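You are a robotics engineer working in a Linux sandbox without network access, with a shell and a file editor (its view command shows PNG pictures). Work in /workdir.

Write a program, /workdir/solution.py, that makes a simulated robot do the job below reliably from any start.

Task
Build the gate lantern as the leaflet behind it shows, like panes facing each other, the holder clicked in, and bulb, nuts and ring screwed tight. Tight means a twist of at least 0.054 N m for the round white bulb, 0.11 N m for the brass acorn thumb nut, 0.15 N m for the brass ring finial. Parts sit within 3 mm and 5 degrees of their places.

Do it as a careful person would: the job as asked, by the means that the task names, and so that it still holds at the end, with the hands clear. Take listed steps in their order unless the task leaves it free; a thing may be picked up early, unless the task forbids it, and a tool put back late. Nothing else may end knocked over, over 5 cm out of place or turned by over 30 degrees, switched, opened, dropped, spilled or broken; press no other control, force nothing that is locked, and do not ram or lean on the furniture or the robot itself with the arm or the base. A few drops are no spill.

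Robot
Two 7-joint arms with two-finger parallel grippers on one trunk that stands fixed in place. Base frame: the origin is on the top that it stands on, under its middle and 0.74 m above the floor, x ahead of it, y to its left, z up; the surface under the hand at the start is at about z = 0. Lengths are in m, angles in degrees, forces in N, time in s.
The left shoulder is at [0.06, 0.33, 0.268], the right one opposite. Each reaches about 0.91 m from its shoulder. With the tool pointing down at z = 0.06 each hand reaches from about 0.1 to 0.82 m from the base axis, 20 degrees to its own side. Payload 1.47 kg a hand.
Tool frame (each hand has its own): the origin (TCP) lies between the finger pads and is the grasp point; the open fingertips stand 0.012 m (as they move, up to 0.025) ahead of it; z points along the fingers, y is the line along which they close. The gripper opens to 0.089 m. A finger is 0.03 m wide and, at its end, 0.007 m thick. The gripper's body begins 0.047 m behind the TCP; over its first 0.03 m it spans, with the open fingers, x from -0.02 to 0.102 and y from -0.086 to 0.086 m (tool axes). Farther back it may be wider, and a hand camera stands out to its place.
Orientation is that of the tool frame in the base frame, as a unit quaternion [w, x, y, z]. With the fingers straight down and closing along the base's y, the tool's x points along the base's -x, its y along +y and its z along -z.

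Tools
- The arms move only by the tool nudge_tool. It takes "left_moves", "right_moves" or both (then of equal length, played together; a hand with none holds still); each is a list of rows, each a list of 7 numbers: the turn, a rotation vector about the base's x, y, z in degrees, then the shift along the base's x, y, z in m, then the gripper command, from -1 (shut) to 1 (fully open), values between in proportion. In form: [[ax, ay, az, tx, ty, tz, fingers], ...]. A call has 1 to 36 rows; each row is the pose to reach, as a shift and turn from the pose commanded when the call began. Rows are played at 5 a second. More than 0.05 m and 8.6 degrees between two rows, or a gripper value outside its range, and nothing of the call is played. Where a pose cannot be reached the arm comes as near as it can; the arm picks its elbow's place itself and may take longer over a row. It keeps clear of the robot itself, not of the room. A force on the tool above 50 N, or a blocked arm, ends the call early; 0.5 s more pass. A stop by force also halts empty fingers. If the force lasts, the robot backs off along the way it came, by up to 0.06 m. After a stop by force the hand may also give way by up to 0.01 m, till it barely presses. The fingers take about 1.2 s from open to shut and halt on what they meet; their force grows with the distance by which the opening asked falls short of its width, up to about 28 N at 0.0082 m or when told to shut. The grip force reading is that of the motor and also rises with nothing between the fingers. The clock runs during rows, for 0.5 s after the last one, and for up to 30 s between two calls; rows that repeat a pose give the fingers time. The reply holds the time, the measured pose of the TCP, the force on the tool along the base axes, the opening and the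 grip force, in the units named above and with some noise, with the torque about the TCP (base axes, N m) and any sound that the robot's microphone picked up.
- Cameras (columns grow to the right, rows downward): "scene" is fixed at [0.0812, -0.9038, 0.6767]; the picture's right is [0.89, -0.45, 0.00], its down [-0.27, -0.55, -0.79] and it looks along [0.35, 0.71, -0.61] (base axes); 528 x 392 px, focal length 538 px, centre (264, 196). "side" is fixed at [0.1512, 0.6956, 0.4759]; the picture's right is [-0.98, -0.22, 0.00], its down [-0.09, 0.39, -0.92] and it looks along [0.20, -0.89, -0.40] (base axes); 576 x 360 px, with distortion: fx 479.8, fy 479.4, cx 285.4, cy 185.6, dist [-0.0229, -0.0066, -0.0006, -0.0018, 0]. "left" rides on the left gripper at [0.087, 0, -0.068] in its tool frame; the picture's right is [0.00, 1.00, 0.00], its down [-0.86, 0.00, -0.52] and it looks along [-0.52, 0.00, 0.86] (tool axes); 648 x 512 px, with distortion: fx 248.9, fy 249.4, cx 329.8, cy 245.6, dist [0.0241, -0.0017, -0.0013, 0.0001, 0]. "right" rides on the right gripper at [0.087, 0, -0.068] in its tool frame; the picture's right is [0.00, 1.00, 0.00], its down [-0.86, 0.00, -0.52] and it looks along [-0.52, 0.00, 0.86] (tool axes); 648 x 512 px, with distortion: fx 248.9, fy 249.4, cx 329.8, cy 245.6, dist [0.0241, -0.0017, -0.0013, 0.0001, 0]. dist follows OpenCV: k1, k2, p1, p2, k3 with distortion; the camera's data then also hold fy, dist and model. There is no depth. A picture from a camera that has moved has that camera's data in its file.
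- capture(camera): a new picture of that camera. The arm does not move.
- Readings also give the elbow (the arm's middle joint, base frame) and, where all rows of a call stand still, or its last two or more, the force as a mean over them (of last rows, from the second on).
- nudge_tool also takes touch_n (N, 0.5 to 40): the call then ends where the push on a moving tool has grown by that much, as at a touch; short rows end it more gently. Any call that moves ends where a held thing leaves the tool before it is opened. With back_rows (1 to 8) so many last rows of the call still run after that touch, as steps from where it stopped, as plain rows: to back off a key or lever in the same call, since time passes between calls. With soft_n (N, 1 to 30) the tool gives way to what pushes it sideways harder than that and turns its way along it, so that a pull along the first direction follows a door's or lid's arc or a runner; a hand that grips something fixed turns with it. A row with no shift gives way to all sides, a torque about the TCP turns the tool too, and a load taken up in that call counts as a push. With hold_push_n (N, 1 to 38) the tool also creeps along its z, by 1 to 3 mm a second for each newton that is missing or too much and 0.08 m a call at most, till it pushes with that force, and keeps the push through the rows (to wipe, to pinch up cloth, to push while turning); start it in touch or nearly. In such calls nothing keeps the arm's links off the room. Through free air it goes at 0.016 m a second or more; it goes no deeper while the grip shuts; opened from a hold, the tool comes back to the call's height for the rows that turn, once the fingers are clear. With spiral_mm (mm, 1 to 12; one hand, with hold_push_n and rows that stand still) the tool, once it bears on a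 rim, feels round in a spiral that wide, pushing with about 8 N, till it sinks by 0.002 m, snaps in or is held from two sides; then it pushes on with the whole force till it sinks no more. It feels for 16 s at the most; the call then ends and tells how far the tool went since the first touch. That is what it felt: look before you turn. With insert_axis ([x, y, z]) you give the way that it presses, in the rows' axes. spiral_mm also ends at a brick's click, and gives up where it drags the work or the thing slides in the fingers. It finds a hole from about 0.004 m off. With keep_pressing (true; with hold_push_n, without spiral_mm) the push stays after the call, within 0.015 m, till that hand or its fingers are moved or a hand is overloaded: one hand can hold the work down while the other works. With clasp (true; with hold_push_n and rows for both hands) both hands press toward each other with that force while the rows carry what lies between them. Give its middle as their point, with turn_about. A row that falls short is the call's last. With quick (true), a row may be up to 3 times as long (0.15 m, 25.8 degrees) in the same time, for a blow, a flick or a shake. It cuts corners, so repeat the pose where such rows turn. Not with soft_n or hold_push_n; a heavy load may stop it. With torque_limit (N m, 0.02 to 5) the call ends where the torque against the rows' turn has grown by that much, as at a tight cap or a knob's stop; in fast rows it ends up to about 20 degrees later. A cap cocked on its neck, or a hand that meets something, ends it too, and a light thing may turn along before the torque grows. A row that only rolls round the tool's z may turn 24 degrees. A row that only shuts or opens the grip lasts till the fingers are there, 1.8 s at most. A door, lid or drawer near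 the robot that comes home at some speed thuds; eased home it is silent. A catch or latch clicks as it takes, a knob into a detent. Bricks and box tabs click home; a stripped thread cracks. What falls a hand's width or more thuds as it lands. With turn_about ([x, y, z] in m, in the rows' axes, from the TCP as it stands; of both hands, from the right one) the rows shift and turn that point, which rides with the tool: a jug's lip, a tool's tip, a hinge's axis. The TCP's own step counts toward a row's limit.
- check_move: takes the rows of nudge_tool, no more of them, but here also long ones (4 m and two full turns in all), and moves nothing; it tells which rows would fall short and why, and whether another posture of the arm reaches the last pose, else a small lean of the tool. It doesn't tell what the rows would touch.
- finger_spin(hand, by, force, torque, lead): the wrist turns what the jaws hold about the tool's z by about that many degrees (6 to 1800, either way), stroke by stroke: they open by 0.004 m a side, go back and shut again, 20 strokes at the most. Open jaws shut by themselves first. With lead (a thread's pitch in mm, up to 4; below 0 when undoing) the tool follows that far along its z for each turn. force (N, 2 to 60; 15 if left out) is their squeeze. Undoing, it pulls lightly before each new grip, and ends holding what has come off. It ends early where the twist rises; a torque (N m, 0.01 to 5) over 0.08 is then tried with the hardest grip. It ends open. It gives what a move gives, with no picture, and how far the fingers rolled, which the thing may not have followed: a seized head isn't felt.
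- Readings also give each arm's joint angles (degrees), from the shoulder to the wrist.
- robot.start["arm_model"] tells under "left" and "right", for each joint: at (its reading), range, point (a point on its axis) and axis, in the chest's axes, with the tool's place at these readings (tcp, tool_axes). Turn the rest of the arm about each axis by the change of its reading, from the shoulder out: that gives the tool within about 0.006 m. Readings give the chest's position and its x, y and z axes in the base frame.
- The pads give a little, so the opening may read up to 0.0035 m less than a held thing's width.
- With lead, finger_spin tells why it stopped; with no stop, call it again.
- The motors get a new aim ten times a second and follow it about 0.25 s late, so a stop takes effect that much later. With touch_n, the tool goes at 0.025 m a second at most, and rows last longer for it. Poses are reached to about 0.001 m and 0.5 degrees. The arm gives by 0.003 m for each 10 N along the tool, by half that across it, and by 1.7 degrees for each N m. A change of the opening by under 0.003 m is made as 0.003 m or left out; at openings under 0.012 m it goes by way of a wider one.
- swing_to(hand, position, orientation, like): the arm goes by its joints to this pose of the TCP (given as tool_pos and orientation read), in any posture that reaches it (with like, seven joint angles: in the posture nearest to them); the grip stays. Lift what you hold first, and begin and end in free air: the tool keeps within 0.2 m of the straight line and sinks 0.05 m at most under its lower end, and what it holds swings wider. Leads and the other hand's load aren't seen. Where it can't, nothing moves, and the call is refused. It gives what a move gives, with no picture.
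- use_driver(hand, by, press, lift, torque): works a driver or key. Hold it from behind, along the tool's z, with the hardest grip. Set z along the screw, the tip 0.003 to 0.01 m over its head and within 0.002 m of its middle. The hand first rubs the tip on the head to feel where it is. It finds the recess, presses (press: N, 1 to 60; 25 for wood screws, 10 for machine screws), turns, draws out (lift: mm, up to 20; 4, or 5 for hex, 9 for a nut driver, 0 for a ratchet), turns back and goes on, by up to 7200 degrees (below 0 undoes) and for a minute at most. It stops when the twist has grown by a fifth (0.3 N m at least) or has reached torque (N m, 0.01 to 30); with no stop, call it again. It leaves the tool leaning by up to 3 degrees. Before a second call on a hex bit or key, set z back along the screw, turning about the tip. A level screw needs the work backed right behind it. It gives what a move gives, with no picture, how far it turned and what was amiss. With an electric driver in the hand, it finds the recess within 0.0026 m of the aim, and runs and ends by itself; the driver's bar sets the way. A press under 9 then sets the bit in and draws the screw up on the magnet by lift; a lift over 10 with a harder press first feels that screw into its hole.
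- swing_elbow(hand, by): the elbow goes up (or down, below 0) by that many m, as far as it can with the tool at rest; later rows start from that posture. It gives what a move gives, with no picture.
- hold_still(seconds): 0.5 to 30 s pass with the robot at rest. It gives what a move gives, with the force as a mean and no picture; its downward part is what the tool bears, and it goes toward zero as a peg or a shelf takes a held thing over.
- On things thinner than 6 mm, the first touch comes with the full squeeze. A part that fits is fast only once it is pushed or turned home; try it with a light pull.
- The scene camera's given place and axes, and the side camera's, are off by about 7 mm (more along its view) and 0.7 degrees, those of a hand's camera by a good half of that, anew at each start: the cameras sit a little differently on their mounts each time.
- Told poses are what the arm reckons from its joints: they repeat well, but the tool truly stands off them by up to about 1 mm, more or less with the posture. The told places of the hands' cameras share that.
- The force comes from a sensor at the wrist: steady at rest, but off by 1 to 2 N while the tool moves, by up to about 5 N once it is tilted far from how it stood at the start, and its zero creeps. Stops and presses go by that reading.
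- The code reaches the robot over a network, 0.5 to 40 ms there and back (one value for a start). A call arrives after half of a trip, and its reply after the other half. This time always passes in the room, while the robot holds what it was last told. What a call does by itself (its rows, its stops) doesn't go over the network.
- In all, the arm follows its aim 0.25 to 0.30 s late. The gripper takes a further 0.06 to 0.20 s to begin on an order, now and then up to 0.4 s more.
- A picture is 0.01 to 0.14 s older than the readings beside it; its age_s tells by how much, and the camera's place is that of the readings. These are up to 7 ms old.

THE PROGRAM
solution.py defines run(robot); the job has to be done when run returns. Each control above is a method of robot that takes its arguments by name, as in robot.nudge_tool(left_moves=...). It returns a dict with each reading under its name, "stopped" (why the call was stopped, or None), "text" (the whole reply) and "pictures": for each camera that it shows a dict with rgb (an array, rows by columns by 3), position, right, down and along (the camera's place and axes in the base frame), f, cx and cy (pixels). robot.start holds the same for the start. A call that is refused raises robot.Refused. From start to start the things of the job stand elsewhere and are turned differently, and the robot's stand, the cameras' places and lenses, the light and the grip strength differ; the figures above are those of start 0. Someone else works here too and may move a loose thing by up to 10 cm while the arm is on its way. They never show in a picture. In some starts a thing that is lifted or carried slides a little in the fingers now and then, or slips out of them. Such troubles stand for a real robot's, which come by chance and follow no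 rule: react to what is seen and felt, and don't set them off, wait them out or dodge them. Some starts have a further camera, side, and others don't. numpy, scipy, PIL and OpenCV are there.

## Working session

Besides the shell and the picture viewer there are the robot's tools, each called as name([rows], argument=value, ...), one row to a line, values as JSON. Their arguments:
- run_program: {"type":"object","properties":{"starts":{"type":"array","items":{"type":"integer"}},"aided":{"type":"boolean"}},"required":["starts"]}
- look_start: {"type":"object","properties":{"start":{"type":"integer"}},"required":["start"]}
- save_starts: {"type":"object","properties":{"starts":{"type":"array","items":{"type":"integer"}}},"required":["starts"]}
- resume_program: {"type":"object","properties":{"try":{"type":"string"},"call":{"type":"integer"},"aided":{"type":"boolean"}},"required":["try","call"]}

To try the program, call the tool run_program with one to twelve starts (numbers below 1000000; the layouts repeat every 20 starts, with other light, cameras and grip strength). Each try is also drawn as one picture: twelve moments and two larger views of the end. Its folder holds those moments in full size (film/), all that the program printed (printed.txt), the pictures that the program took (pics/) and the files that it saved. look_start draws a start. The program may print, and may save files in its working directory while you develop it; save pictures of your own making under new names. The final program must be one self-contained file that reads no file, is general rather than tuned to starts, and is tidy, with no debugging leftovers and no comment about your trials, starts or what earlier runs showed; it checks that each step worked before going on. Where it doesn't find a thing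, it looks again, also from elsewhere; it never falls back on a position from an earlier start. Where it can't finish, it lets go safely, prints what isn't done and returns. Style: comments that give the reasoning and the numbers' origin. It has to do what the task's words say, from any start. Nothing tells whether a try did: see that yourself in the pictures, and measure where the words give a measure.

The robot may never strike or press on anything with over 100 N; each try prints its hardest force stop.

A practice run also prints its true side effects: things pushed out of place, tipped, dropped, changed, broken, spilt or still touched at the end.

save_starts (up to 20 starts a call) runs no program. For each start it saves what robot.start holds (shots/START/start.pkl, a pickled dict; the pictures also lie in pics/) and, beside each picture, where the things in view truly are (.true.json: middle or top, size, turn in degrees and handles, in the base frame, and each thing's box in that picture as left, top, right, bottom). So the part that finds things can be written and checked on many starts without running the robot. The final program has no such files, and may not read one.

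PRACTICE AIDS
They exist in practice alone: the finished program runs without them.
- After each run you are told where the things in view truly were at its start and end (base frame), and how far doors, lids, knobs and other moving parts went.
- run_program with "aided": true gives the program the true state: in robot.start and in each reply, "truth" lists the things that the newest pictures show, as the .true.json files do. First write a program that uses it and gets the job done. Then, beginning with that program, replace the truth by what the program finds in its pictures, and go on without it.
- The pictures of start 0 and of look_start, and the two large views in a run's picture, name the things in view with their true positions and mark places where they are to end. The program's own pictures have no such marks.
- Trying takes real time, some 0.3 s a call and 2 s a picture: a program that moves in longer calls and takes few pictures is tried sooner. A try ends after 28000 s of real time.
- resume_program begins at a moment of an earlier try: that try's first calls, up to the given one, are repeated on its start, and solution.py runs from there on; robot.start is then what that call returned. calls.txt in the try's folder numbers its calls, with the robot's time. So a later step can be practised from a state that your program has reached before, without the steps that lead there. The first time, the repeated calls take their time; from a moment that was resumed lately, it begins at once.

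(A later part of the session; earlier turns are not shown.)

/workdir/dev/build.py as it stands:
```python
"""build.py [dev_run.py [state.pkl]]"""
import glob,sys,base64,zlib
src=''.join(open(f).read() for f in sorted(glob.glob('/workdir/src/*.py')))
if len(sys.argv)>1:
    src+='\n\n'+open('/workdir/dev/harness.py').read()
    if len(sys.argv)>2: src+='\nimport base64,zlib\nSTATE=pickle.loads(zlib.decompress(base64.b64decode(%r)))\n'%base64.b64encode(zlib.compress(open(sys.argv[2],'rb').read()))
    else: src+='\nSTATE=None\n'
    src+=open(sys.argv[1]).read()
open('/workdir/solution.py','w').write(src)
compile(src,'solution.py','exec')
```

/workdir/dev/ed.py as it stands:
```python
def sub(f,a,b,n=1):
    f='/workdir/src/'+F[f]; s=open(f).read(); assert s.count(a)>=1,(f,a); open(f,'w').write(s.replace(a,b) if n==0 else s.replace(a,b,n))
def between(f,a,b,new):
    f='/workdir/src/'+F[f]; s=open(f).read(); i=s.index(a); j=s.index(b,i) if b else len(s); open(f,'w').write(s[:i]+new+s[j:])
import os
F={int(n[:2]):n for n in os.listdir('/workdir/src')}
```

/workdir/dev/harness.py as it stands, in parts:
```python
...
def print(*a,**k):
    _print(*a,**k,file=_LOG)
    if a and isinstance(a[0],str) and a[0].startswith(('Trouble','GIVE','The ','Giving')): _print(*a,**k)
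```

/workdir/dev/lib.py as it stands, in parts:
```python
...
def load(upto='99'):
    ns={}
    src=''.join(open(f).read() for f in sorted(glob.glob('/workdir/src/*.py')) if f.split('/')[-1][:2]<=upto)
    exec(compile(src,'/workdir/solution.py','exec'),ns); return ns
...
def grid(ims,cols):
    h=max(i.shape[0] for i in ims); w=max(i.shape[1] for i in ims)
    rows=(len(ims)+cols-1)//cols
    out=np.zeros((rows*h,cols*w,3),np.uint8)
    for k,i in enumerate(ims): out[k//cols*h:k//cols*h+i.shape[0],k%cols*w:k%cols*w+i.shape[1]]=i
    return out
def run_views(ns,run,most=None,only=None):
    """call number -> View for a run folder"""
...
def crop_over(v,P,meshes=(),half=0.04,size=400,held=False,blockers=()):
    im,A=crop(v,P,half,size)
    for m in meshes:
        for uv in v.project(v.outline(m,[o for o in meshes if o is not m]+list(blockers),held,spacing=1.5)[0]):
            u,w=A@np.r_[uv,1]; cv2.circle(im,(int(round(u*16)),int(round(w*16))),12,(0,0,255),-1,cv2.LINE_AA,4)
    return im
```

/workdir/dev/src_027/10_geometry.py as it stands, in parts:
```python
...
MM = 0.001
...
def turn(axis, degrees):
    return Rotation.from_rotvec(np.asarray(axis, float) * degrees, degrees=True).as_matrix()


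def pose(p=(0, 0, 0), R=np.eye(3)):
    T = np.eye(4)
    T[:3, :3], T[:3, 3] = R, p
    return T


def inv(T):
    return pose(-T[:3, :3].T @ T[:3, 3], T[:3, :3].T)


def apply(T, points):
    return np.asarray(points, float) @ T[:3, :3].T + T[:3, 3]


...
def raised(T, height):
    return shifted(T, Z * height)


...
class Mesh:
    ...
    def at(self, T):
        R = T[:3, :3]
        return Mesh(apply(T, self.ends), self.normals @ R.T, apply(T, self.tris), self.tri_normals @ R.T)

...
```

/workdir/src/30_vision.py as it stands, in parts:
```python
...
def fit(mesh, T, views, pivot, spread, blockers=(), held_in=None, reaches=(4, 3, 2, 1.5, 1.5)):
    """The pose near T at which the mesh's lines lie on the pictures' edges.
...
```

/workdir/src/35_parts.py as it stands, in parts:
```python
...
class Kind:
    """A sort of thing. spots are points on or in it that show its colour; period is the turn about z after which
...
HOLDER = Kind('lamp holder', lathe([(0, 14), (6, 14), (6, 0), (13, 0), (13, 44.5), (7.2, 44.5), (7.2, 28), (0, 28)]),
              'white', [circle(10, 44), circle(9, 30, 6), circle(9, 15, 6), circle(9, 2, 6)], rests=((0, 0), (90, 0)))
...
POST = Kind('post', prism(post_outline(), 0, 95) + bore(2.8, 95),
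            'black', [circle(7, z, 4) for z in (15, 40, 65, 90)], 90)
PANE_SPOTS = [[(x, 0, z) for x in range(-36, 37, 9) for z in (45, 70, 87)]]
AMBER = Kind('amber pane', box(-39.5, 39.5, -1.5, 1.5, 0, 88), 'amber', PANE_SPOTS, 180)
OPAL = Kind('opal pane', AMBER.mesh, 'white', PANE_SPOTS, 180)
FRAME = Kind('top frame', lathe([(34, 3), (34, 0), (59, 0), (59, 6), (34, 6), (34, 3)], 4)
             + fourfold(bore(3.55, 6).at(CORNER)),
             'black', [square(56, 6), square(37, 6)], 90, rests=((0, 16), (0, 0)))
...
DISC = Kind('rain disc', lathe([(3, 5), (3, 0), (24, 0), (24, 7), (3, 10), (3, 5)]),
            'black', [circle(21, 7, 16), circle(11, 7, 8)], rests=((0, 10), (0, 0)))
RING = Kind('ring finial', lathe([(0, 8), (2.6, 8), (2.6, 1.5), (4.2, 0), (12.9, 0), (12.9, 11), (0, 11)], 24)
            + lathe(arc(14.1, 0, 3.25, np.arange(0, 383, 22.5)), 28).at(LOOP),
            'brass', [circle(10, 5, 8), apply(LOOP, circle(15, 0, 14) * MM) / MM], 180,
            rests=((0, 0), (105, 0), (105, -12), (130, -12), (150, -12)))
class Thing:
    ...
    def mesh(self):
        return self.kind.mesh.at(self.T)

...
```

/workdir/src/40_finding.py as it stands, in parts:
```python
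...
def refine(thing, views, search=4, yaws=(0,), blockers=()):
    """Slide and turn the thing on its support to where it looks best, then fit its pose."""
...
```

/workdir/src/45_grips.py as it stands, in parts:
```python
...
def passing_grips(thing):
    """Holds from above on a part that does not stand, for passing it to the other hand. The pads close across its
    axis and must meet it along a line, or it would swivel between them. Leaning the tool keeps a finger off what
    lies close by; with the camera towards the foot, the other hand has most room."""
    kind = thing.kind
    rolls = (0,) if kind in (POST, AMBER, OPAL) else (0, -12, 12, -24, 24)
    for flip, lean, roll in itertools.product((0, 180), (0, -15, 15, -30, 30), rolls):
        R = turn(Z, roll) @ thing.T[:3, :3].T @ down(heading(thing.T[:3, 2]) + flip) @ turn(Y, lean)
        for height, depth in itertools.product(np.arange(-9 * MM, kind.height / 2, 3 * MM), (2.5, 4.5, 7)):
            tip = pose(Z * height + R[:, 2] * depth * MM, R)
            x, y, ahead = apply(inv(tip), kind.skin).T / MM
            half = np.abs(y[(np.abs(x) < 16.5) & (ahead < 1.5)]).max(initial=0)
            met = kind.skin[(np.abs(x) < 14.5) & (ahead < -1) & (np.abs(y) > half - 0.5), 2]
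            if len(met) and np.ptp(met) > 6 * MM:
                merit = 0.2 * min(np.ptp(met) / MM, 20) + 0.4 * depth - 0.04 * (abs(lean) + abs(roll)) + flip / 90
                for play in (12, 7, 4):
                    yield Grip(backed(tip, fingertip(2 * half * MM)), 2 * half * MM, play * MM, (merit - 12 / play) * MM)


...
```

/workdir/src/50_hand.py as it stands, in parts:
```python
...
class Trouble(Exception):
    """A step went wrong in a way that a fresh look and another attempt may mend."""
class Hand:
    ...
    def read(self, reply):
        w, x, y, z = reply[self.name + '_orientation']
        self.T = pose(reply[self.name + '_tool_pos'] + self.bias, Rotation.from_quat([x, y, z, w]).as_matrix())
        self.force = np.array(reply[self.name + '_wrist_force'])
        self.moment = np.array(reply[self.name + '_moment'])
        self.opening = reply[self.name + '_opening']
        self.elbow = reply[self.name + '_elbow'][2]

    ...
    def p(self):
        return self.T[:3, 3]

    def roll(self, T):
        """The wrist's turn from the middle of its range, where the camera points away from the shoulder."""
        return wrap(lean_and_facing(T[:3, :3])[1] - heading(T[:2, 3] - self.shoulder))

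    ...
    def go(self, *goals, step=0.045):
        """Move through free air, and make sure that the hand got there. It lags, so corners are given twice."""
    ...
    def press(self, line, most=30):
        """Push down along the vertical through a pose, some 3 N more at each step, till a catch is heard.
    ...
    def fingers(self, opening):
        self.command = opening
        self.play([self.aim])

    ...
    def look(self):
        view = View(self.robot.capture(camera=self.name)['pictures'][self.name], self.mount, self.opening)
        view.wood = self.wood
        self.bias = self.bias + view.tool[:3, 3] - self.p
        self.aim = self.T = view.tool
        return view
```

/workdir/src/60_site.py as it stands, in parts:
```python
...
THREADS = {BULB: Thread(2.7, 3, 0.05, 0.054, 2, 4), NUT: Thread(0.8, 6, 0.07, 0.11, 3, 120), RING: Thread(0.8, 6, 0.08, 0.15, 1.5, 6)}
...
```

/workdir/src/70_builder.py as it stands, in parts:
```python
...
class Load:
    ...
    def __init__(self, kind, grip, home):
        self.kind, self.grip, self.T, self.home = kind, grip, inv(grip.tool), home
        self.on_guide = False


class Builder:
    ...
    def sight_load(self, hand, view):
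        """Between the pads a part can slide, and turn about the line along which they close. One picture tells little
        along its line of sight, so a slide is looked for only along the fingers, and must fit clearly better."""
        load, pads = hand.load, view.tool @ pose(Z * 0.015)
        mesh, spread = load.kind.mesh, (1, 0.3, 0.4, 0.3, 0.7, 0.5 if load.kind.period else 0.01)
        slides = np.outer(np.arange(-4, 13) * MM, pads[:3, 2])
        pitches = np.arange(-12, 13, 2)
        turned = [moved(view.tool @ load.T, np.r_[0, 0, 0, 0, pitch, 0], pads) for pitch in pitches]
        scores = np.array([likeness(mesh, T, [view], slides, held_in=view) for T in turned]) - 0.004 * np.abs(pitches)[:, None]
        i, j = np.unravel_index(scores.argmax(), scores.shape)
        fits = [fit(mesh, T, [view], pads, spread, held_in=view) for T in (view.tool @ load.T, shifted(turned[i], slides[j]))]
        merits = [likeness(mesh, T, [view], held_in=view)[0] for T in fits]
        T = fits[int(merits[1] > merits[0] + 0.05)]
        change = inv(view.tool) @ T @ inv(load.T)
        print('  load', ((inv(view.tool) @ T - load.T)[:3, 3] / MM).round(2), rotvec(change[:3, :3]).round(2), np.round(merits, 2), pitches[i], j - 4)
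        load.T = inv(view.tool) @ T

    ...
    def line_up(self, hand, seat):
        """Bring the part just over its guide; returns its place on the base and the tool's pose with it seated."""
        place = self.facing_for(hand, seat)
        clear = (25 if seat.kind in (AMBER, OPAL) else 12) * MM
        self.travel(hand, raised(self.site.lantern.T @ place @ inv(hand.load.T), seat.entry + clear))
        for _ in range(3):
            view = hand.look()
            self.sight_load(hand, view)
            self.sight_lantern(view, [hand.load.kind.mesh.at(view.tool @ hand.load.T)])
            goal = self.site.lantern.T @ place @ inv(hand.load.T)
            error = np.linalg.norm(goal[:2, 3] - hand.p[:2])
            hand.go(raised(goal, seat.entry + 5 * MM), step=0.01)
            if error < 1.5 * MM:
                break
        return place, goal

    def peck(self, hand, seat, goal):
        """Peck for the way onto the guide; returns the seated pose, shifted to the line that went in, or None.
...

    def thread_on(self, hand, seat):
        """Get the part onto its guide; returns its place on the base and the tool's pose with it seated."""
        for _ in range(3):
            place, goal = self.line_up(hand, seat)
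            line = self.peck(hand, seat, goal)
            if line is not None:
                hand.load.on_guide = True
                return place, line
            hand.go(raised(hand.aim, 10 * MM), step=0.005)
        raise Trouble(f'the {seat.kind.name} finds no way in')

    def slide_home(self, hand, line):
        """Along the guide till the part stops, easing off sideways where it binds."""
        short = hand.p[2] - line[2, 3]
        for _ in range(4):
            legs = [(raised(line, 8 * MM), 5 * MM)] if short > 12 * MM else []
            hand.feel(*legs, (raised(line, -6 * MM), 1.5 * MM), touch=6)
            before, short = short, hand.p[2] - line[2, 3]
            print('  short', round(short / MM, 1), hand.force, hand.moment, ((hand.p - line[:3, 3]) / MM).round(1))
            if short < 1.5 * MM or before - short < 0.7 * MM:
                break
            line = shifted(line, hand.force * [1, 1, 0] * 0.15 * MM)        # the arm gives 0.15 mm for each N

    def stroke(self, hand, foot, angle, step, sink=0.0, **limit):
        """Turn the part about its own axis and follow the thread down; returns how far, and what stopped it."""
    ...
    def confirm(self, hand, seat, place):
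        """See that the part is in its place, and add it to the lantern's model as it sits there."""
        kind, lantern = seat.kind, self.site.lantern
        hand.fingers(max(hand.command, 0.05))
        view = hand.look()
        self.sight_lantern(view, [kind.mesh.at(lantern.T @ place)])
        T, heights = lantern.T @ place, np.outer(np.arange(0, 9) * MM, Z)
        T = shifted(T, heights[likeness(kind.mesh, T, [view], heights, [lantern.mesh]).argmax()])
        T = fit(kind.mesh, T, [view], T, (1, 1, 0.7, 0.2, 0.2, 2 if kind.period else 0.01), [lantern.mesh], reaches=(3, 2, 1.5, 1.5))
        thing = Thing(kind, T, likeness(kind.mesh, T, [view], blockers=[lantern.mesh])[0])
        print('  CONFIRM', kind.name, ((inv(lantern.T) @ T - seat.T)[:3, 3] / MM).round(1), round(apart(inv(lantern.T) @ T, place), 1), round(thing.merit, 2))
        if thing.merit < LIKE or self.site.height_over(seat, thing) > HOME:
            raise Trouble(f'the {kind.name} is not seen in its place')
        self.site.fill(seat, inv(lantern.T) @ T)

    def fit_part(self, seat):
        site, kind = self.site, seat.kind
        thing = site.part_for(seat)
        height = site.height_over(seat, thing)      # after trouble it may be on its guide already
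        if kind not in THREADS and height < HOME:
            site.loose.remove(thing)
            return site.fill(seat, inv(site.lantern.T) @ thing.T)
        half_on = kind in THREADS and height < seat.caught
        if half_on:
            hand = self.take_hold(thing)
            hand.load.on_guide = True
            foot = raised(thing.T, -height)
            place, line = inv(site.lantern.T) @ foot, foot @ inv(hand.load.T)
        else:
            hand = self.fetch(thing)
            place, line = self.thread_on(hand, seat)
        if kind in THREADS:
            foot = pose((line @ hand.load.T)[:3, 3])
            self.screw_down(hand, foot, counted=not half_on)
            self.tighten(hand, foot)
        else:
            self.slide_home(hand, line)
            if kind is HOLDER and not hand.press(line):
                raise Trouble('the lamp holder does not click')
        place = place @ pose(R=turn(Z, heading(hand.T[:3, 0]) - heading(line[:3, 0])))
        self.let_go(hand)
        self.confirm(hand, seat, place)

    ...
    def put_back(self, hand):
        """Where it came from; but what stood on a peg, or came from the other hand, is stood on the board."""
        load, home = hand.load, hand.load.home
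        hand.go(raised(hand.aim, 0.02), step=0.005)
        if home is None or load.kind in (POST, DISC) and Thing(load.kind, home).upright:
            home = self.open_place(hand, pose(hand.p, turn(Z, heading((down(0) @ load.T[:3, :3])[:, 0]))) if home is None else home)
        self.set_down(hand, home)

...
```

```bash
cd /workdir; grep -n -B12 -A6 "Trouble-DROP nut" runs/032_start58/log.txt | cut -c1-260; echo; grep -n -B10 -A4 "Trouble-DROP ring" runs/032_start53/log.txt | cut -c1-260; echo; grep -n -B6 -A3 "Trouble-DROP amber" runs/032_start53/log.txt | cut -c1-260; grep -n "slipped" runs/0{27,28,29,30,31,32}*/log.txt | cut -c1-150
```

```text
490-== SEAT 13 nut
491-  grip right 6.0 2.6 0.14  -26 12 [ 0.8  0.  29.3] [-0.14 -0.   -0.99] [ 0.99  0.   -0.14]
492-   [299] t=601.8 nudge r 16  p=[250.0, -241.0, 65.9] F=[0.4, 0.1, 0.6] Mz=-0.01 w=49.9/0.2 j=[14, -30, 11, 173, 12, 45, 14] ez=0.55 
493-   [300] capture right
494-  seen [-1.   1.3 -0. ] [ 0.  0. -0.] 0.59
495-  grip right 6.0 2.6 0.13  -26 12 [ 0.8  0.  29.3] [-0.14  0.   -0.99] [ 0.99  0.   -0.14]
496-   [301] t=603.6 nudge r 3  p=[249.3, -239.7, 63.4] F=[0.0, -0.4, 0.5] Mz=-0.02 w=28.9/0.0 j=[14, -30, 10, 173, 12, 44, 14] ez=0.55 
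497-   [302] t=605.2 nudge r 5 {'touch_n': 4.0} p=[246.3, -239.9, 41.3] F=[0.1, 0.1, 0.2] Mz=0.0 w=28.9/0.0 j=[15, -24, 11, 175, 13, 37, 13] ez=0.56 
498-   [303] t=606.6 nudge r 1  p=[246.3, -239.9, 41.2] F=[0.2, 0.1, 0.2] Mz=0.0 w=16.8/27.5 j=[15, -24, 11, 175, 13, 37, 13] ez=0.56 
499-   [304] t=608.0 nudge r 4  p=[246.6, -239.8, 71.3] F=[0.0, -0.2, 0.0] Mz=-0.01 w=16.8/27.6 j=[15, -32, 10, 173, 12, 47, 14] ez=0.54 
500-  place score -275.9
501-   [305] t=612.1 nudge r 32  p=[329.7, -136.4, 202.2] F=[0.5, -0.3, 0.0] Mz=0.0 w=0.0/22.0 j=[39, -26, -3, 146, -2, 59, -65] ez=0.55 heard: thud stopped in row 19: the held thing left the tool; the commanded pose is now the measured one
502:Trouble-DROP nut tool [ 0.328 -0.136  0.202] foot z 0.173
503-Trouble: the nut slipped out of the fingers.
504-   [306] t=613.3 nudge r 1  p=[329.6, -136.4, 202.1] F=[0.5, 0.0, 0.3] Mz=-0.02 w=14.0/0.1 j=[39, -26, -3, 146, -2, 59, -65] ez=0.55 
505-    FELL [([0.245, -0.13, 0.021], -90.0, 0), ([0.245, -0.185, 0.021], -90.0, 0)]
506-   [307] t=614.5 nudge r 3  p=[329.1, -136.8, 232.5] F=[-0.1, -0.2, 0.2] Mz=-0.02 w=14.0/0.1 j=[39, -28, -3, 143, -2, 65, -65] ez=0.55 
507-   [308] t=617.6 nudge r 13  p=[300.8, -471.0, 300.6] F=[0.2, -0.2, 0.3] Mz=-0.02 w=14.0/0.1 j=[-6, -42, -18, 139, -12, 82, -17] ez=0.52 
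508-   [309] t=619.6 nudge r 3  p=[400.3, -401.4, 260.8] F=[-0.1, -0.1, 0.2] Mz=-0.02 w=88.9/0.1 j=[1, -25, -11, 136, -5, 70, -7] ez=0.56 

820-  grip right 6.0 3.0 0.07  78 12 [-17.2  -1.6  -7.4] [ 0. -0. -1.] [ 0.24  0.02 -0.97]
821-   [511] t=1101.5 nudge r 15  p=[441.9, -357.3, 74.0] F=[-0.3, 0.2, 0.3] Mz=0.02 w=56.8/0.0 j=[86, -31, -91, 143, -45, 46, -44] ez=0.52 
822-   [512] capture right
823-  seen [-1.5 -1.9 -3.3] [0.7 1.6 0.2] 0.68
824-  grip right 6.0 3.0 0.07  78 12 [-17.2  -2.2  -7.4] [ 0.  0. -1.] [ 0.25  0.03 -0.97]
825-   [513] t=1103.5 nudge r 3  p=[441.5, -359.0, 70.5] F=[-0.3, -0.2, 0.4] Mz=0.01 w=38.1/0.1 j=[86, -30, -92, 143, -46, 46, -44] ez=0.52 
826-   [514] t=1105.2 nudge r 6 {'touch_n': 4.0} p=[441.9, -358.1, 41.7] F=[0.0, -0.2, 0.4] Mz=0.01 w=38.1/0.0 j=[94, -31, -102, 144, -50, 41, -41] ez=0.51 
827-   [515] t=1106.6 nudge r 1  p=[441.8, -358.4, 41.6] F=[0.0, 0.2, 0.5] Mz=0.02 w=25.6/19.6 j=[94, -31, -102, 144, -50, 41, -41] ez=0.51 
828-   [516] t=1107.9 nudge r 4  p=[441.9, -359.2, 71.8] F=[-0.3, -0.1, -0.3] Mz=0.01 w=25.6/19.6 j=[86, -30, -92, 143, -46, 46, -44] ez=0.52 
829-   [517] t=1109.4 nudge r 33  p=[441.7, -358.9, 259.0] F=[0.1, -0.2, 0.4] Mz=0.01 w=16.8/0.1 j=[67, -39, -57, 128, -33, 78, -48] ez=0.51 heard: thud stopped in row 5: the held thing left the tool; the commanded pose is now the measured one
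830:Trouble-DROP ring finial tool [ 0.441 -0.36   0.259] foot z 0.24
831-Trouble: the ring finial slipped out of the fingers.
832-   [518] t=1110.4 nudge r 1  p=[441.7, -358.5, 258.8] F=[-0.2, 0.0, 0.3] Mz=0.01 w=24.8/0.0 j=[67, -39, -57, 128, -33, 78, -48] ez=0.51 
833-    FELL []
834-   [519] t=1111.7 nudge r 4  p=[441.3, -358.7, 289.0] F=[0.0, -0.1, 0.1] Mz=0.01 w=24.8/0.0 j=[67, -39, -54, 124, -31, 82, -49] ez=0.52 

310-  seen [-0.  -0.1  0. ] [ 0. -0. -0.] 0.8
311-  grip left 6.0 3.0 0.07  -76 12 [ 0.   0.  92.5] [ 0.  0. -1.] [-1.  0.  0.]
312-   [193] t=359.8 nudge l 3  p=[394.7, 244.1, 135.6] F=[-0.3, -0.5, 0.2] Mz=0.01 w=14.7/0.1 j=[8, -16, 6, 150, 3, 46, -78] ez=0.56 
313-   [194] t=361.8 nudge l 7 {'touch_n': 4.0} p=[394.5, 244.7, 104.5] F=[-0.2, -0.2, 0.2] Mz=0.01 w=14.7/0.0 j=[8, -12, 6, 152, 2, 40, -78] ez=0.56 
314-   [195] t=363.1 nudge l 1  p=[394.5, 244.7, 104.4] F=[-0.2, -0.3, 0.2] Mz=0.0 w=2.9/21.9 j=[8, -12, 6, 152, 2, 40, -78] ez=0.56 
315-   [196] t=364.7 nudge l 4  p=[395.2, 244.5, 134.8] F=[-0.1, -0.1, -0.1] Mz=0.0 w=0.0/20.3 j=[8, -16, 6, 150, 3, 46, -78] ez=0.56 stopped in row 4: the held thing left the tool; the commanded pose is now the measured one
316:Trouble-DROP amber pane tool [0.395 0.246 0.134] foot z 0.042
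317-Trouble: the amber pane slipped out of the fingers.
318-   [197] t=365.9 nudge l 1  p=[395.2, 244.5, 134.7] F=[-0.2, -0.2, 0.0] Mz=-0.01 w=14.1/0.0 j=[8, -16, 6, 150, 3, 46, -78] ez=0.56 
319-    FELL [([0.35, -0.008, 0.08], 0.0, 0), ([0.395, 0.253, 0.056], -90.0, 0)]
runs/030_start21/log.txt:276:Trouble: the amber pane slipped out of the fingers.
runs/030_start37/log.txt:189:Trouble: the post slipped out of the fingers.
runs/032_start52/log.txt:396:Trouble: the opal pane slipped out of the fingers.
runs/032_start53/log.txt:317:Trouble: the amber pane slipped out of the fingers.
runs/032_start53/log.txt:831:Trouble: the ring finial slipped out of the fingers.
runs/032_start58/log.txt:503:Trouble: the nut slipped out of the fingers.grep: runs/027*/log.txt: No such file or directory
```

```bash
cd /workdir; for d in runs/030_start* runs/031* runs/032_start*; do grep -B7 "  offered" $d/log.txt | grep "  load\|  offered" | sed "s#^#${d#runs/} #" ; done | cut -c1-130 | paste - - | awk '{$1=$1};1' | sed 's/0[0-9]*_start[0-9]* offered/|| /' 
```

```text
030_start23 load [-0.32 0.04 1.33] [ 0.03 -3.67 0.1 ] [0.56 0.7 ] -4 1 ||  [ 1.4 0.2 -1.6] [ 1.6 2.4 -0.1] [0.50045866]
030_start27 load [ 0.64 0.41 -3.93] [-0.03 4.62 -0. ] [0.34 0.52] 4 -4 ||  [ 0.3 -0.7 -0.7] [ 0.1 -1.6 -0.2] [0.66840203]
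030_start27 load [-0.51 -0.26 0.41] [ 0.15 -1.64 -0.31] [0.69 0.71] -2 0 ||  [ 0.7 -2.8 4.2] [ 0.9 -3. -0.1] [0.58284994]
030_start29 load [-0.57 -0.15 0.6 ] [ 0.02 -0.01 -0.26] [0.81 0.8 ] 0 0 ||  [-0.8 -0.1 -0.6] [-0. -2. -0.5] [0.52296851]
030_start32 load [-0.01 0.06 0.66] [-0.01 0.69 0. ] [0.69 0.73] 0 1 ||  [ 1.6 0.7 -0.3] [0. 0.9 0.7] [0.62649389]
030_start36 load [-0.29 -0.01 -0.11] [ 0.01 0.35 -0. ] [0.53 0.53] 0 0 ||  [-0. 1.5 -0.4] [-0. -0.3 0. ] [0.54838639]
030_start36 load [0.3 0.22 1.79] [-0.22 1.02 0.49] [0.63 0.75] 0 2 ||  [ 1.7 -0.6 0. ] [-0.2 -1.6 -0.2] [0.47358385]
030_start37 load [ 0.25 -0.38 0.33] [0.03 0.48 0. ] [0.64 0.64] 0 0 ||  [-0.6 1.5 0.3] [-0. -0.8 0.3] [0.64741858]
030_start39 load [ 0.15 -0.17 -0.13] [ 0.02 0.3 -0. ] [0.75 0.75] 0 0 ||  [-3.1 0.6 -0.1] [-0. 0.4 0.4] [0.64981062]
032_start41 load [ 0.97 -0.05 0.1 ] [-0.02 -1.02 -0.11] [0.62 0.67] -4 2 ||  [-0.8 -2.1 -1.6] [-2.8 -1.1 -0.2] [0.58568973]
032_start42 load [-0.78 -0.11 -0.21] [-0.03 -0.29 -0.06] [0.71 0.71] 0 -1 ||  [ 1.3 -1.6 0.1] [ 0.7 0.9 -0.4] [0.56197559]
032_start44 load [-0.44 -0.21 -0.06] [ 0. -0.64 -0.13] [0.56 0.61] -2 0 ||  [-1.6 -0. -1. ] [ 2.4 -0.5 -0.2] [0.592016]
032_start45 load [-0.02 0.02 0.25] [-0.01 -1.41 -0. ] [0.71 0.73] -4 1 ||  [-2.8 0.2 -0.4] [ 1.4 -1.1 -0.3] [0.4836025]
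032_start48 load [-0.7 -0.09 0.61] [-0.02 -0.16 -0.71] [0.68 0.65] -4 -1 ||  [ 1.7 1. -0.5] [-8.3 -0.4 -0.4] [0.5259642]
032_start52 load [-0.25 -0.18 1.65] [-0. -1.91 0. ] [0.53 0.59] -2 1 ||  [0.6 0. 0.1] [-0. 0.8 -0.2] [0.65642441]
032_start52 load [-0.44 -0.23 -2.96] [-0.01 -8.85 -0. ] [0.41 0.62] -8 -3 ||  [-0.2 0.5 -0.3] [-0.5 -0.6 0.1] [0.2734488]
032_start52 load [-0.1 0.18 0.06] [ 0. -0.09 -0.01] [0.56 0.55] 0 0 ||  [0.4 0.8 0.7] [-3.5 0.3 0.2] [0.47407687]
032_start53 load [-0.88 0.06 0.03] [-0.05 0.25 0.02] [0.63 0.63] 0 0 ||  [-1.6 1.6 -1.3] [ 2.4 -1.6 -0.6] [0.58685829]
032_start57 load [-0.39 -0.22 0.03] [0.04 0.11 0. ] [0.53 0.53] 0 0 ||  [-0. 0.4 1.7] [-0. -0.6 -0.3] [0.54825923]
032_start57 load [-0.8 -0.05 0.4 ] [0.01 0.45 0. ] [0.62 0.65] 2 0 ||  [-1.8 0.6 -0.4] [-0. -0.5 -0.2] [0.61562186]
032_start57 load [ 0.29 -0.17 0.12] [ 0.05 -1.01 0.27] [0.64 0.67] 0 1 ||  [ 1.1 0.3 -1.1] [ 0.4 1.2 -0.4] [0.45556899]
032_start59 load [-1.33 0.09 -0.11] [-0. -0.4 0. ] [0.71 0.69] 2 -1 ||  [-1. 0.3 -0.8] [0. 0.7 0.1] [0.68665779]
032_start59 load [-0.5 0.19 0.12] [-0.02 -0.5 -0. ] [0.65 0.65] 0 0 ||  [-2. -0.1 -1.4] [-0. -0.2 -0.4] [0.75980366]
032_start59 load [-0.61 0.06 1.57] [ 0.01 -0.78 -0. ] [0.53 0.63] 0 1 ||  [1.7 0.3 0.4] [-0.1 0.9 -0.4] [0.71196725]
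032_start59 load [-0.93 0.16 -0.16] [0.07 0.93 0.04] [0.63 0.62] 0 -1 ||  [-0.6 -0.7 -0.9] [-2.7 0.4 -0.4] [0.6151558]
```

```bash
cd /workdir; python - <<'E'
import glob,re
for f in sorted(glob.glob('runs/03[0-2]*/log.txt')):
    seat=None; L=open(f).read().split('\n')
    for i,l in enumerate(L):
        if l.startswith('== SEAT'): seat=l[8:]
        m=re.match(r'  load \[(.*?)\] \[(.*?)\] \[(.*?)\] (-?\d+) (-?\d+)',l)
        if m:
            me=[float(x) for x in m.group(3).split()]
            if me[1]>me[0]+0.045 and not any('offered' in x for x in L[i:i+7]): print(f[5:16],seat,l)
E
```

```text
030_start21 2 bulb   load [-0.41  0.04  0.37] [-0.09 -0.51 -0.  ] [0.52 0.57] -4 1
030_start21 7 amber pane   load [ 1.87 -0.09 -0.27] [0.01 0.85 0.11] [0.67 0.72] -4 2
030_start21 13 nut   load [-0.91  0.18 -0.04] [ 0.01 -0.2   0.  ] [0.68 0.73] -6 0
030_start22 0 lamp holder   load [0.59 0.23 1.27] [0.02 2.23 0.  ] [0.55 0.62] 2 1
030_start23 13 nut   load [-1.07  0.02  0.19] [-0.01 -3.93  0.  ] [0.59 0.65] -4 0
030_start23 18 ring finial   load [-0.19 -0.03 -0.04] [ 0.1  -1.    0.02] [0.69 0.74] -2 1
030_start27 0 lamp holder   load [-0.97 -0.17  1.87] [-0.04 -1.22  0.  ] [0.47 0.56] 0 2
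030_start27 2 bulb   load [-3.6   0.21  1.74] [-0.23 -3.45  0.01] [0.53 0.61] -4 2
030_start28 14 nut   load [-0.75 -0.06 -0.16] [ 0.04 -0.09 -0.  ] [0.66 0.71] 0 -2
030_start29 0 lamp holder   load [-0.48 -0.43 10.05] [ 0.27 -0.26  0.  ] [0.1  0.53] 0 10
030_start32 2 bulb   load [-0.92  0.07  0.65] [-0.09 -1.02 -0.  ] [0.46 0.51] -4 1
030_start32 2 bulb   load [-0.4  -0.09  4.15] [0.03 0.21 0.  ] [0.36 0.54] 0 4
030_start36 7 amber pane   load [-9.4  -0.13  8.75] [ 0.   -7.61  0.15] [0.59 0.65] -8 9
030_start39 2 bulb   load [-0.8  -0.19  3.29] [ 0.16 -0.65 -0.  ] [0.32 0.53] -2 3
032_start41 4 post   load [ 0.19 -0.21  2.9 ] [ 0.06  0.27 -0.02] [0.34 0.48] 0 3
032_start41 11 top frame   load [-1.7   0.18  5.72] [-0.07 -5.24  0.33] [0.48 0.6 ] -6 6
032_start41 13 nut   load [-3.06 -0.04  1.99] [ 6.000e-02 -1.193e+01 -1.000e-02] [0.57 0.65] -12 1
032_start48 0 lamp holder   load [-0.99 -0.18  0.  ] [0.06 0.16 0.  ] [0.46 0.51] 0 -2
032_start52 7 amber pane   load [-6.16  0.03  2.65] [ 0.06 -4.15  0.1 ] [0.68 0.74] -4 3
032_start52 13 nut   load [-0.06  0.11  0.06] [-0.   -0.11  0.  ] [0.73 0.78] -4 0
032_start53 0 lamp holder   load [-0.73  0.5   8.71] [-0.48 -1.62  0.01] [0.13 0.54] -2 9
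032_start58 0 lamp holder   load [0.58 0.04 1.25] [ 0.2   1.92 -0.  ] [0.53 0.6 ] 0 1
032_start58 13 nut   load [-2.82  0.03  0.63] [ -0.02 -11.78   0.  ] [0.65 0.73] -12 1
```

```bash
cd /workdir/dev; cat > e1.py <<'E'
from ed import *
# pitch search only where the part was not taken standing
sub(70,"""        self.kind, self.grip, self.T, self.home = kind, grip, inv(grip.tool), home
        self.on_guide = False
""","""        self.kind, self.grip, self.T, self.home = kind, grip, inv(grip.tool), home
        self.stood = home is not None and Thing(kind, home).upright
        self.on_guide = False
""")
sub(70,'''        """Between the pads a part can slide, and turn about the line along which they close. One picture tells little
        along its line of sight, so a slide is looked for only along the fingers, and must fit clearly better."""''',
'''        """Between the pads a part can slide; and unless it stood when taken, it may be pitched about their line. One picture
        tells little along its line of sight, so a slide is looked for only along the fingers, and must fit clearly better."""''')
sub(70,"pitches = np.arange(-12, 13, 2)","pitches = np.arange(1) if load.stood else np.arange(-12, 13, 2)")
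sub(70,"if home is None or load.kind in (POST, DISC) and Thing(load.kind, home).upright:","if home is None or load.kind in (POST, DISC) and load.stood:")
between(70,"    def thread_on(","    def slide_home",'''    def thread_on(self, hand, seat):
        """Get the part onto its guide and, unless it has a thread, down it; returns its place on the base and the
        tool's pose with it seated. A slide in the fingers can leave the hand 12 mm short; more is a jam."""
        for _ in range(3):
            place, goal = self.line_up(hand, seat)
            line = self.peck(hand, seat, goal)
            if line is not None and (seat.kind in THREADS or self.slide_home(hand, line) < 13 * MM):
                hand.load.on_guide = True
                return place, line
            hand.go(raised(hand.aim, max(goal[2, 3] + seat.entry - hand.p[2], 0) + 10 * MM), step=0.005)
        raise Trouble(f'the {seat.kind.name} finds no way in')

''')
sub(70,'''"""Along the guide till the part stops, easing off sideways where it binds."""''','''"""Along the guide till the part stops, easing off sideways where it binds; returns how far short that is."""''')
sub(70,"""* 0.15 * MM)        # the arm gives 0.15 mm for each N
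""","""* 0.15 * MM)        # the arm gives 0.15 mm for each N
        return short
""")
sub(70,"""        else:
            self.slide_home(hand, line)
            if kind is HOLDER and not hand.press(line):
                raise Trouble('the lamp holder does not click')
""","""        if kind is HOLDER and not hand.press(line):
            raise Trouble('the lamp holder does not click')
""")
sub(70,"""        hand.fingers(max(hand.command, 0.05))
        view = hand.look()
""","""        hand.command = max(hand.command, 0.05)
        if kind in PANES:       # as it was held, the camera sees it edge on
            hand.go(raised(hand.aim, 0.02), raised(hand.aim, 0.02) @ pose(R=turn(Z, np.copysign(64, hand.roll(hand.aim)))))
        else:
            hand.fingers(hand.command)
        view = hand.look()
""")
sub(70,"(25 if seat.kind in (AMBER, OPAL) else 12)","(25 if seat.kind in PANES else 12)")
sub(35,"""OPAL = Kind('opal pane', AMBER.mesh, 'white', PANE_SPOTS, 180)
""","""OPAL = Kind('opal pane', AMBER.mesh, 'white', PANE_SPOTS, 180)
PANES = AMBER, OPAL
""")
sub(45,"kind in (POST, AMBER, OPAL)","kind in (POST, *PANES)")
E
python e1.py; cd ..; python dev/build.py; grep -n -A14 "SEAT 18" runs/032_start52/log.txt | cut -c1-230 | head -70
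```

```text
858:== SEAT 18 ring finial
859-  grip right 6.0 3.0 0.01  -52 12 [-13.9  -1.8 -11.1] [-0.  0. -1.] [-0.61 -0.08  0.78]
860-   [539] t=1145.8 nudge r 18  p=[470.0, -346.5, 75.0] F=[0.4, 1.1, 0.4] Mz=0.01 w=57.2/0.1 j=[32, 5, -34, 141, 5, 36, 48] ez=0.56 
861-   [540] capture right
862-  seen [-0.4  1.6 -1.5] [-0.9 -2.8 -7.9] 0.53
863-  grip right 5.9 3.0 0.43  121 12 [-14.4  -1.3 -13.5] [-0.  0. -1.] [ 0.59  0.05 -0.81]
864-   [541] t=1153.9 nudge r 32  p=[467.6, -341.3, 73.8] F=[0.0, 1.0, -0.6] Mz=0.0 w=57.2/0.0 j=[105, -14, -108, 140, -22, 38, -105] ez=0.55 
865-   [542] capture right
866-  seen [ 1.6 -1.7 -0.1] [ 8.6  2.7 -8.7] 0.57
867-  grip right 6.0 3.0 0.25  106 12 [-12.2  -3.3 -12.6] [ 0.14  0.05 -0.99] [ 0.68  0.19 -0.71]
868-   [543] t=1156.6 nudge r 6  p=[465.0, -347.7, 70.3] F=[0.3, 0.9, -0.1] Mz=0.0 w=37.1/0.1 j=[91, -7, -97, 149, -10, 23, -101] ez=0.56 
869-   [544] t=1158.4 nudge r 6 {'touch_n': 4.0} p=[468.4, -346.0, 45.1] F=[-0.2, 0.7, -0.4] Mz=-0.02 w=37.1/0.0 j=[112, -13, -119, 148, -24, 20, -90] ez=0.55 
870-   [545] t=1159.8 nudge r 1  p=[468.5, -346.1, 45.2] F=[0.2, 0.6, 0.2] Mz=-0.02 w=27.4/25.3 j=[112, -13, -119, 148, -24, 20, -90] ez=0.55 
871-Trouble: the fingers did not close on the ring finial.
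872-   [546] t=1161.0 nudge r 1  p=[468.5, -346.1, 45.2] F=[0.1, 0.9, -0.3] Mz=-0.02 w=36.0/0.1 j=[112, -13, -119, 148, -24, 20, -90] ez=0.55 
--
909:== SEAT 18 ring finial
910-  grip right 6.0 3.0 0.39  118 12 [-13.1  -5.2 -13.9] [ 0.14  0.08 -0.99] [ 0.57  0.22 -0.79]
911-   [580] t=1230.9 nudge r 16  p=[461.4, -348.1, 73.6] F=[0.5, 1.1, 0.3] Mz=-0.01 w=58.0/0.0 j=[32, 0, -35, 149, 12, 24, -131] ez=0.56 
912-   [581] capture right
913-  seen [ 1.8  0.  -1.6] [ 7.9  2.5 -3.2] 0.58
914-  grip right 6.0 3.0 0.03  -64 12 [-11.8  -4.  -12.8] [ 0.13  0.07 -0.99] [-0.68 -0.23  0.7 ]
915-   [582] t=1239.0 nudge r 33  p=[465.1, -348.7, 71.1] F=[0.3, 0.9, 0.2] Mz=-0.01 w=58.0/0.1 j=[-7, 1, 4, 148, 11, 25, 53] ez=0.56 
916-   [583] capture right
917-  seen [-4.8  7.6 -5.9] [-6.9 -0.8  6.1] 0.52
918-  grip right 6.0 3.0 0.5  126 12 [-13.5  -2.6 -14.4] [-0.  0. -1.] [ 0.63  0.12 -0.77]
919-   [584] t=1247.5 nudge r 36  p=[464.1, -337.1, 66.9] F=[0.2, 0.8, 0.5] Mz=0.01 w=58.0/0.0 j=[18, 5, -19, 142, 3, 34, -129] ez=0.56 
920-   [585] capture right
921-  seen [ 4.3 -3.4 -2.6] [2.9 7.  1. ] 0.14
922-Trouble: the ring finial is not where it was.
923-   [586] t=1248.5 nudge r 1  p=[464.2, -337.0, 66.8] F=[0.4, 0.6, 0.1] Mz=0.0 w=65.9/0.0 j=[18, 5, -19, 142, 3, 34, -129] ez=0.56 
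--
959:== SEAT 18 ring finial
960-  grip right 6.0 3.0 0.48  125 12 [-13.9  -1.8 -14. ] [-0. -0. -1.] [ 0.61  0.08 -0.79]
961-   [619] t=1315.0 nudge r 12  p=[468.3, -345.3, 74.4] F=[0.5, 0.8, 0.1] Mz=0.01 w=58.0/0.0 j=[17, 4, -19, 141, 2, 35, -126] ez=0.56 
962-   [620] capture right
963-  seen [ 1.8  0.2 -2.2] [ 7.2  4.1 -6.8] 0.51
964-  grip right 5.9 3.0 0.38  118 12 [ -8.5  -1.1 -15.7] [ 0.11 -0.23 -0.97] [ 0.87  0.11 -0.48]
965-   [621] t=1317.4 nudge r 5  p=[465.5, -335.1, 64.5] F=[0.2, 1.0, -0.1] Mz=-0.01 w=38.2/0.2 j=[22, 3, -19, 146, -28, 28, -89] ez=0.56 
966-   [622] t=1319.0 nudge r 5 {'touch_n': 4.0} p=[468.3, -341.0, 42.9] F=[0.2, 0.9, 0.0] Mz=-0.02 w=38.2/0.0 j=[21, 8, -20, 146, -29, 23, -88] ez=0.55 
967-   [623] t=1320.4 nudge r 1  p=[468.3, -341.2, 42.8] F=[0.2, 0.8, -0.1] Mz=-0.01 w=26.6/23.3 j=[21, 8, -20, 146, -29, 23, -88] ez=0.55 
968-   [624] t=1321.8 nudge r 4  p=[467.7, -340.7, 72.9] F=[0.4, 0.4, -1.1] Mz=-0.01 w=26.6/23.2 j=[22, 2, -19, 146, -27, 29, -90] ez=0.56 
969-   [625] t=1329.6 nudge r 36  p=[383.6, -85.5, 307.7] F=[0.3, 1.6, -0.7] Mz=0.04 w=26.6/23.3 j=[18, -28, -5, 145, 62, 62, 27] ez=0.55 
970-   [626] t=1331.8 nudge r 8  p=[360.2, -15.5, 307.8] F=[0.1, 0.5, -0.6] Mz=0.03 w=26.6/23.2 j=[23, -23, -3, 150, 90, 64, 54] ez=0.56 
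971-   [627] capture right
972-  load [-0.44 -0.23 -2.96] [-0.01 -8.85 -0.  ] [0.41 0.62] -8 -3
973-   [628] t=1335.4 nudge l 14  p=[359.3, 77.6, 324.4] F=[0.2, -1.3, 0.1] Mz=-0.02 w=38.5/0.1 j=[54, -38, -40, 153, 67, 53, -32] ez=0.52 
--
1021:== SEAT 18 ring finial
1022-  grip right 6.0 3.0 0.01  -50 12 [-13.9  -1.7 -11.1] [-0. -0. -1.] [-0.62 -0.07  0.78]
1023-   [671] t=1431.3 nudge r 34  p=[467.3, -347.1, 74.5] F=[0.0, 1.1, -0.3] Mz=0.02 w=57.6/0.1 j=[-12, 4, 9, 141, -1, 35, 51] ez=0.56 
1024-   [672] capture right
1025-  seen [-0.4  1.4 -1. ] [-1.7 -2.2 -2.1] 0.58
1026-  grip right 6.0 3.0 0.01  -52 12 [-14.4  -1.5 -13.4] [-0. -0. -1.] [-0.58 -0.06  0.81]
1027-   [673] t=1433.5 nudge r 3  p=[466.8, -343.9, 72.4] F=[0.3, 0.9, -0.2] Mz=0.01 w=37.4/0.1 j=[-12, 4, 9, 142, -1, 34, 52] ez=0.56 
1028-   [674] t=1435.1 nudge r 5 {'touch_n': 4.0} p=[467.3, -343.6, 47.9] F=[0.5, 1.4, -0.2] Mz=0.01 w=37.4/0.0 j=[-11, 8, 9, 142, -2, 30, 54] ez=0.55 
1029-   [675] t=1436.2 nudge r 1  p=[467.3, -343.6, 47.9] F=[0.6, 1.1, 0.0] Mz=0.01 w=25.6/21.8 j=[-11, 8, 9, 142, -2, 30, 54] ez=0.55 
1030-   [676] t=1437.6 nudge r 4  p=[467.0, -343.8, 77.4] F=[0.3, 1.1, -0.8] Mz=0.01 w=25.6/21.9 j=[-11, 3, 9, 141, -1, 35, 53] ez=0.56 
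1031-   [677] t=1444.6 nudge r 32  p=[361.3, -18.3, 310.9] F=[0.0, 1.0, -0.7] Mz=0.01 w=25.6/21.6 j=[29, -26, -4, 147, 74, 55, -109] ez=0.55 
1032-   [678] capture right
1033-  load [-0.1   0.18  0.06] [ 0.   -0.09 -0.01] [0.56 0.55] 0 0
1034-   [679] t=1448.6 nudge l 12  p=[361.0, 71.5, 341.7] F=[0.3, -0.8, 0.5] Mz=-0.02 w=38.9/0.1 j=[42, -36, -23, 148, 58, 55, -17] ez=0.53 
1035-   [680] capture left
```

```bash
cd /workdir/dev; cat > q1.py <<'E'
from lib import *
import sys,glob,json
ns=load(); globals().update({k:v for k,v in ns.items() if k not in('grid',)})
from lib import grid
run='032_start52'
calls=[540,542,581,583,585,620,672]
V=run_views(ns,run,only=calls)
st=pickle.load(open(sorted(glob.glob(f'/workdir/runs/{run}/state_18_*.pkl'))[0],'rb'))
T=[T for k,T in st['site']['loose'] if k=='ring finial'][0]
print(T.round(3))
th=Thing(RING,T)
ims=[]
for c in calls:
    ims.append(crop_over(V[c],th.middle,[],half=0.035,size=300))
j=refine(th,[V[c] for c in calls[:2]],5,(-8,-4,0,4,8))
print(j.T.round(3),j.merit)
for c in calls:
    ims.append(crop_over(V[c],th.middle,[j.mesh],half=0.035,size=300))
cv2.imwrite('../v/ring52.png',grid(ims,7))
E
python q1.py; ls ../runs/032_start52 | head -40; grep -i "finial" ../runs/032_start52/*.txt | grep -v "log.txt" | cut -c1-400 | head
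```

```text
[[-0.468  0.752  0.464  0.469]
 [ 0.42   0.651 -0.632 -0.346]
 [-0.778 -0.101 -0.62   0.029]
 [ 0.     0.     0.     1.   ]]
[[-0.381  0.858  0.345  0.469]
 [ 0.523  0.508 -0.685 -0.345]
 [-0.763 -0.08  -0.642  0.028]
 [ 0.     0.     0.     1.   ]] 0.5421905759566223
calls.txt
film
film.png
log.txt
looks.pkl
pics
printed.txt
solution.py
state_0_39.pkl
state_10_238.pkl
state_10_277.pkl
state_11_305.pkl
state_12_323.pkl
state_13_367.pkl
state_14_411.pkl
state_15_453.pkl
state_16_498.pkl
state_17_513.pkl
state_18_538.pkl
state_18_579.pkl
state_18_618.pkl
state_18_670.pkl
state_1_76.pkl
state_2_92.pkl
state_3_122.pkl
state_4_137.pkl
state_5_152.pkl
state_6_169.pkl
state_7_186.pkl
state_8_206.pkl
state_9_221.pkl
../runs/032_start52/printed.txt:Trouble: the fingers did not close on the ring finial.
../runs/032_start52/printed.txt:Trouble: the ring finial is not where it was.
../runs/032_start52/printed.txt:Trouble: the fingers met something by the ring finial.
```

View /workdir/v/ring52.png

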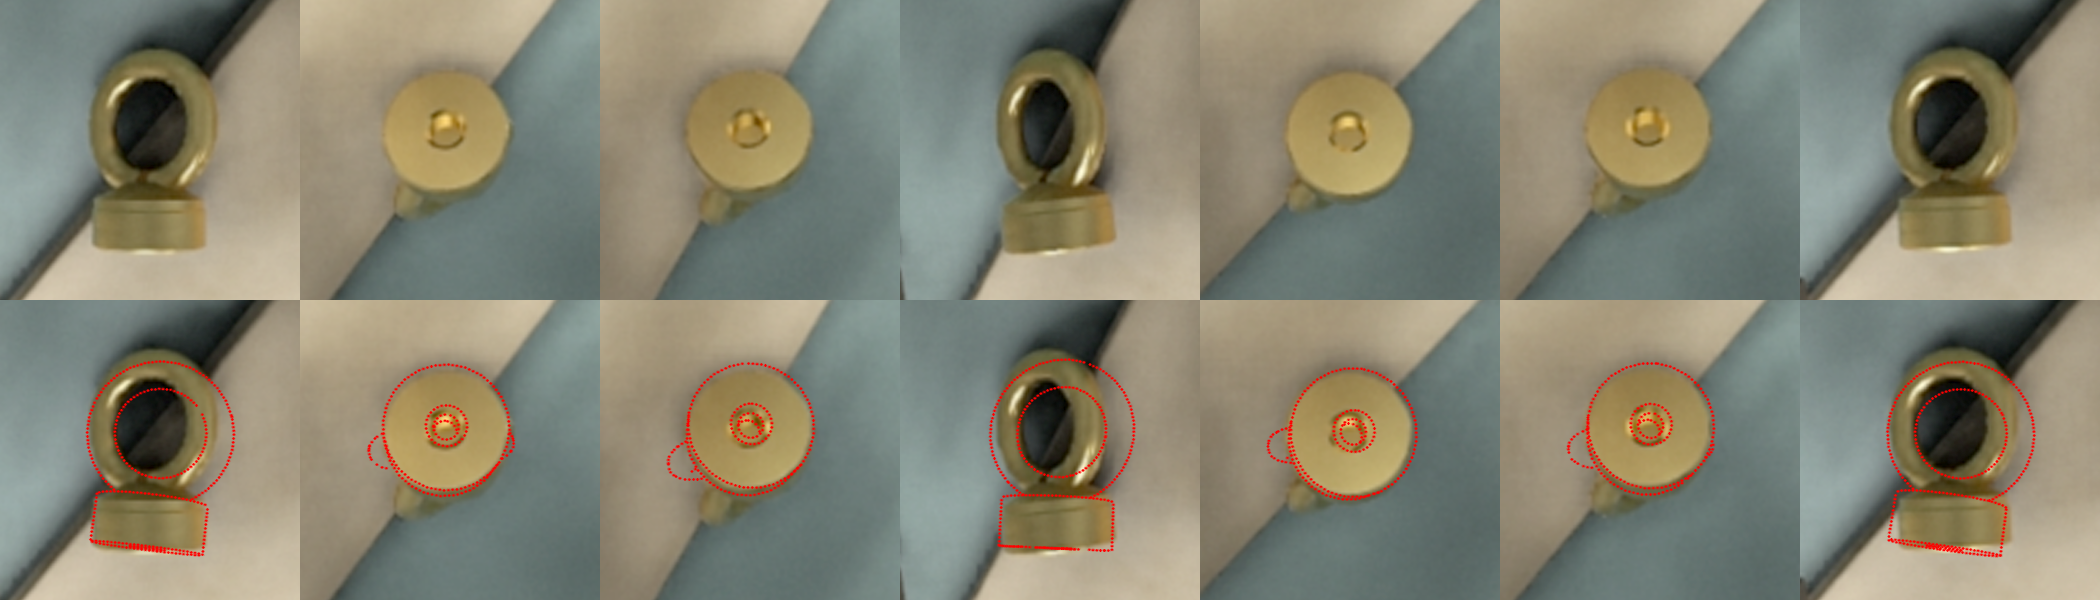

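```bash
cd /workdir/dev; cat > q2.py <<'E'
from lib import *
import sys,glob,json,re
ns=load(); globals().update({k:v for k,v in ns.items() if k not in('grid',)})
from lib import grid
ims=[]
for run in ['032_start52','032_start57','032_start59','032_start41','032_start44','032_start45']:
    L=pickle.load(open(f'/workdir/runs/{run}/looks.pkl','rb'))
    c=[l['n'] for l in L if l['load'] and l['load'][0]=='ring finial'][-2:]
    V=run_views(ns,run,only=c)
    for v in V.values():
        T=v.tool@v.load[1]; T=fit(RING.mesh,T,[v],T,(2,2,2,3,3,3),held_in=v)
        ims.append(crop_over(v,apply(T,RING.middle),[RING.mesh.at(T)],half=0.028,size=350,held=True))
cv2.imwrite('../v/ringh.png',grid(ims,6))
E
python q2.py
```

```text
(no output)
```

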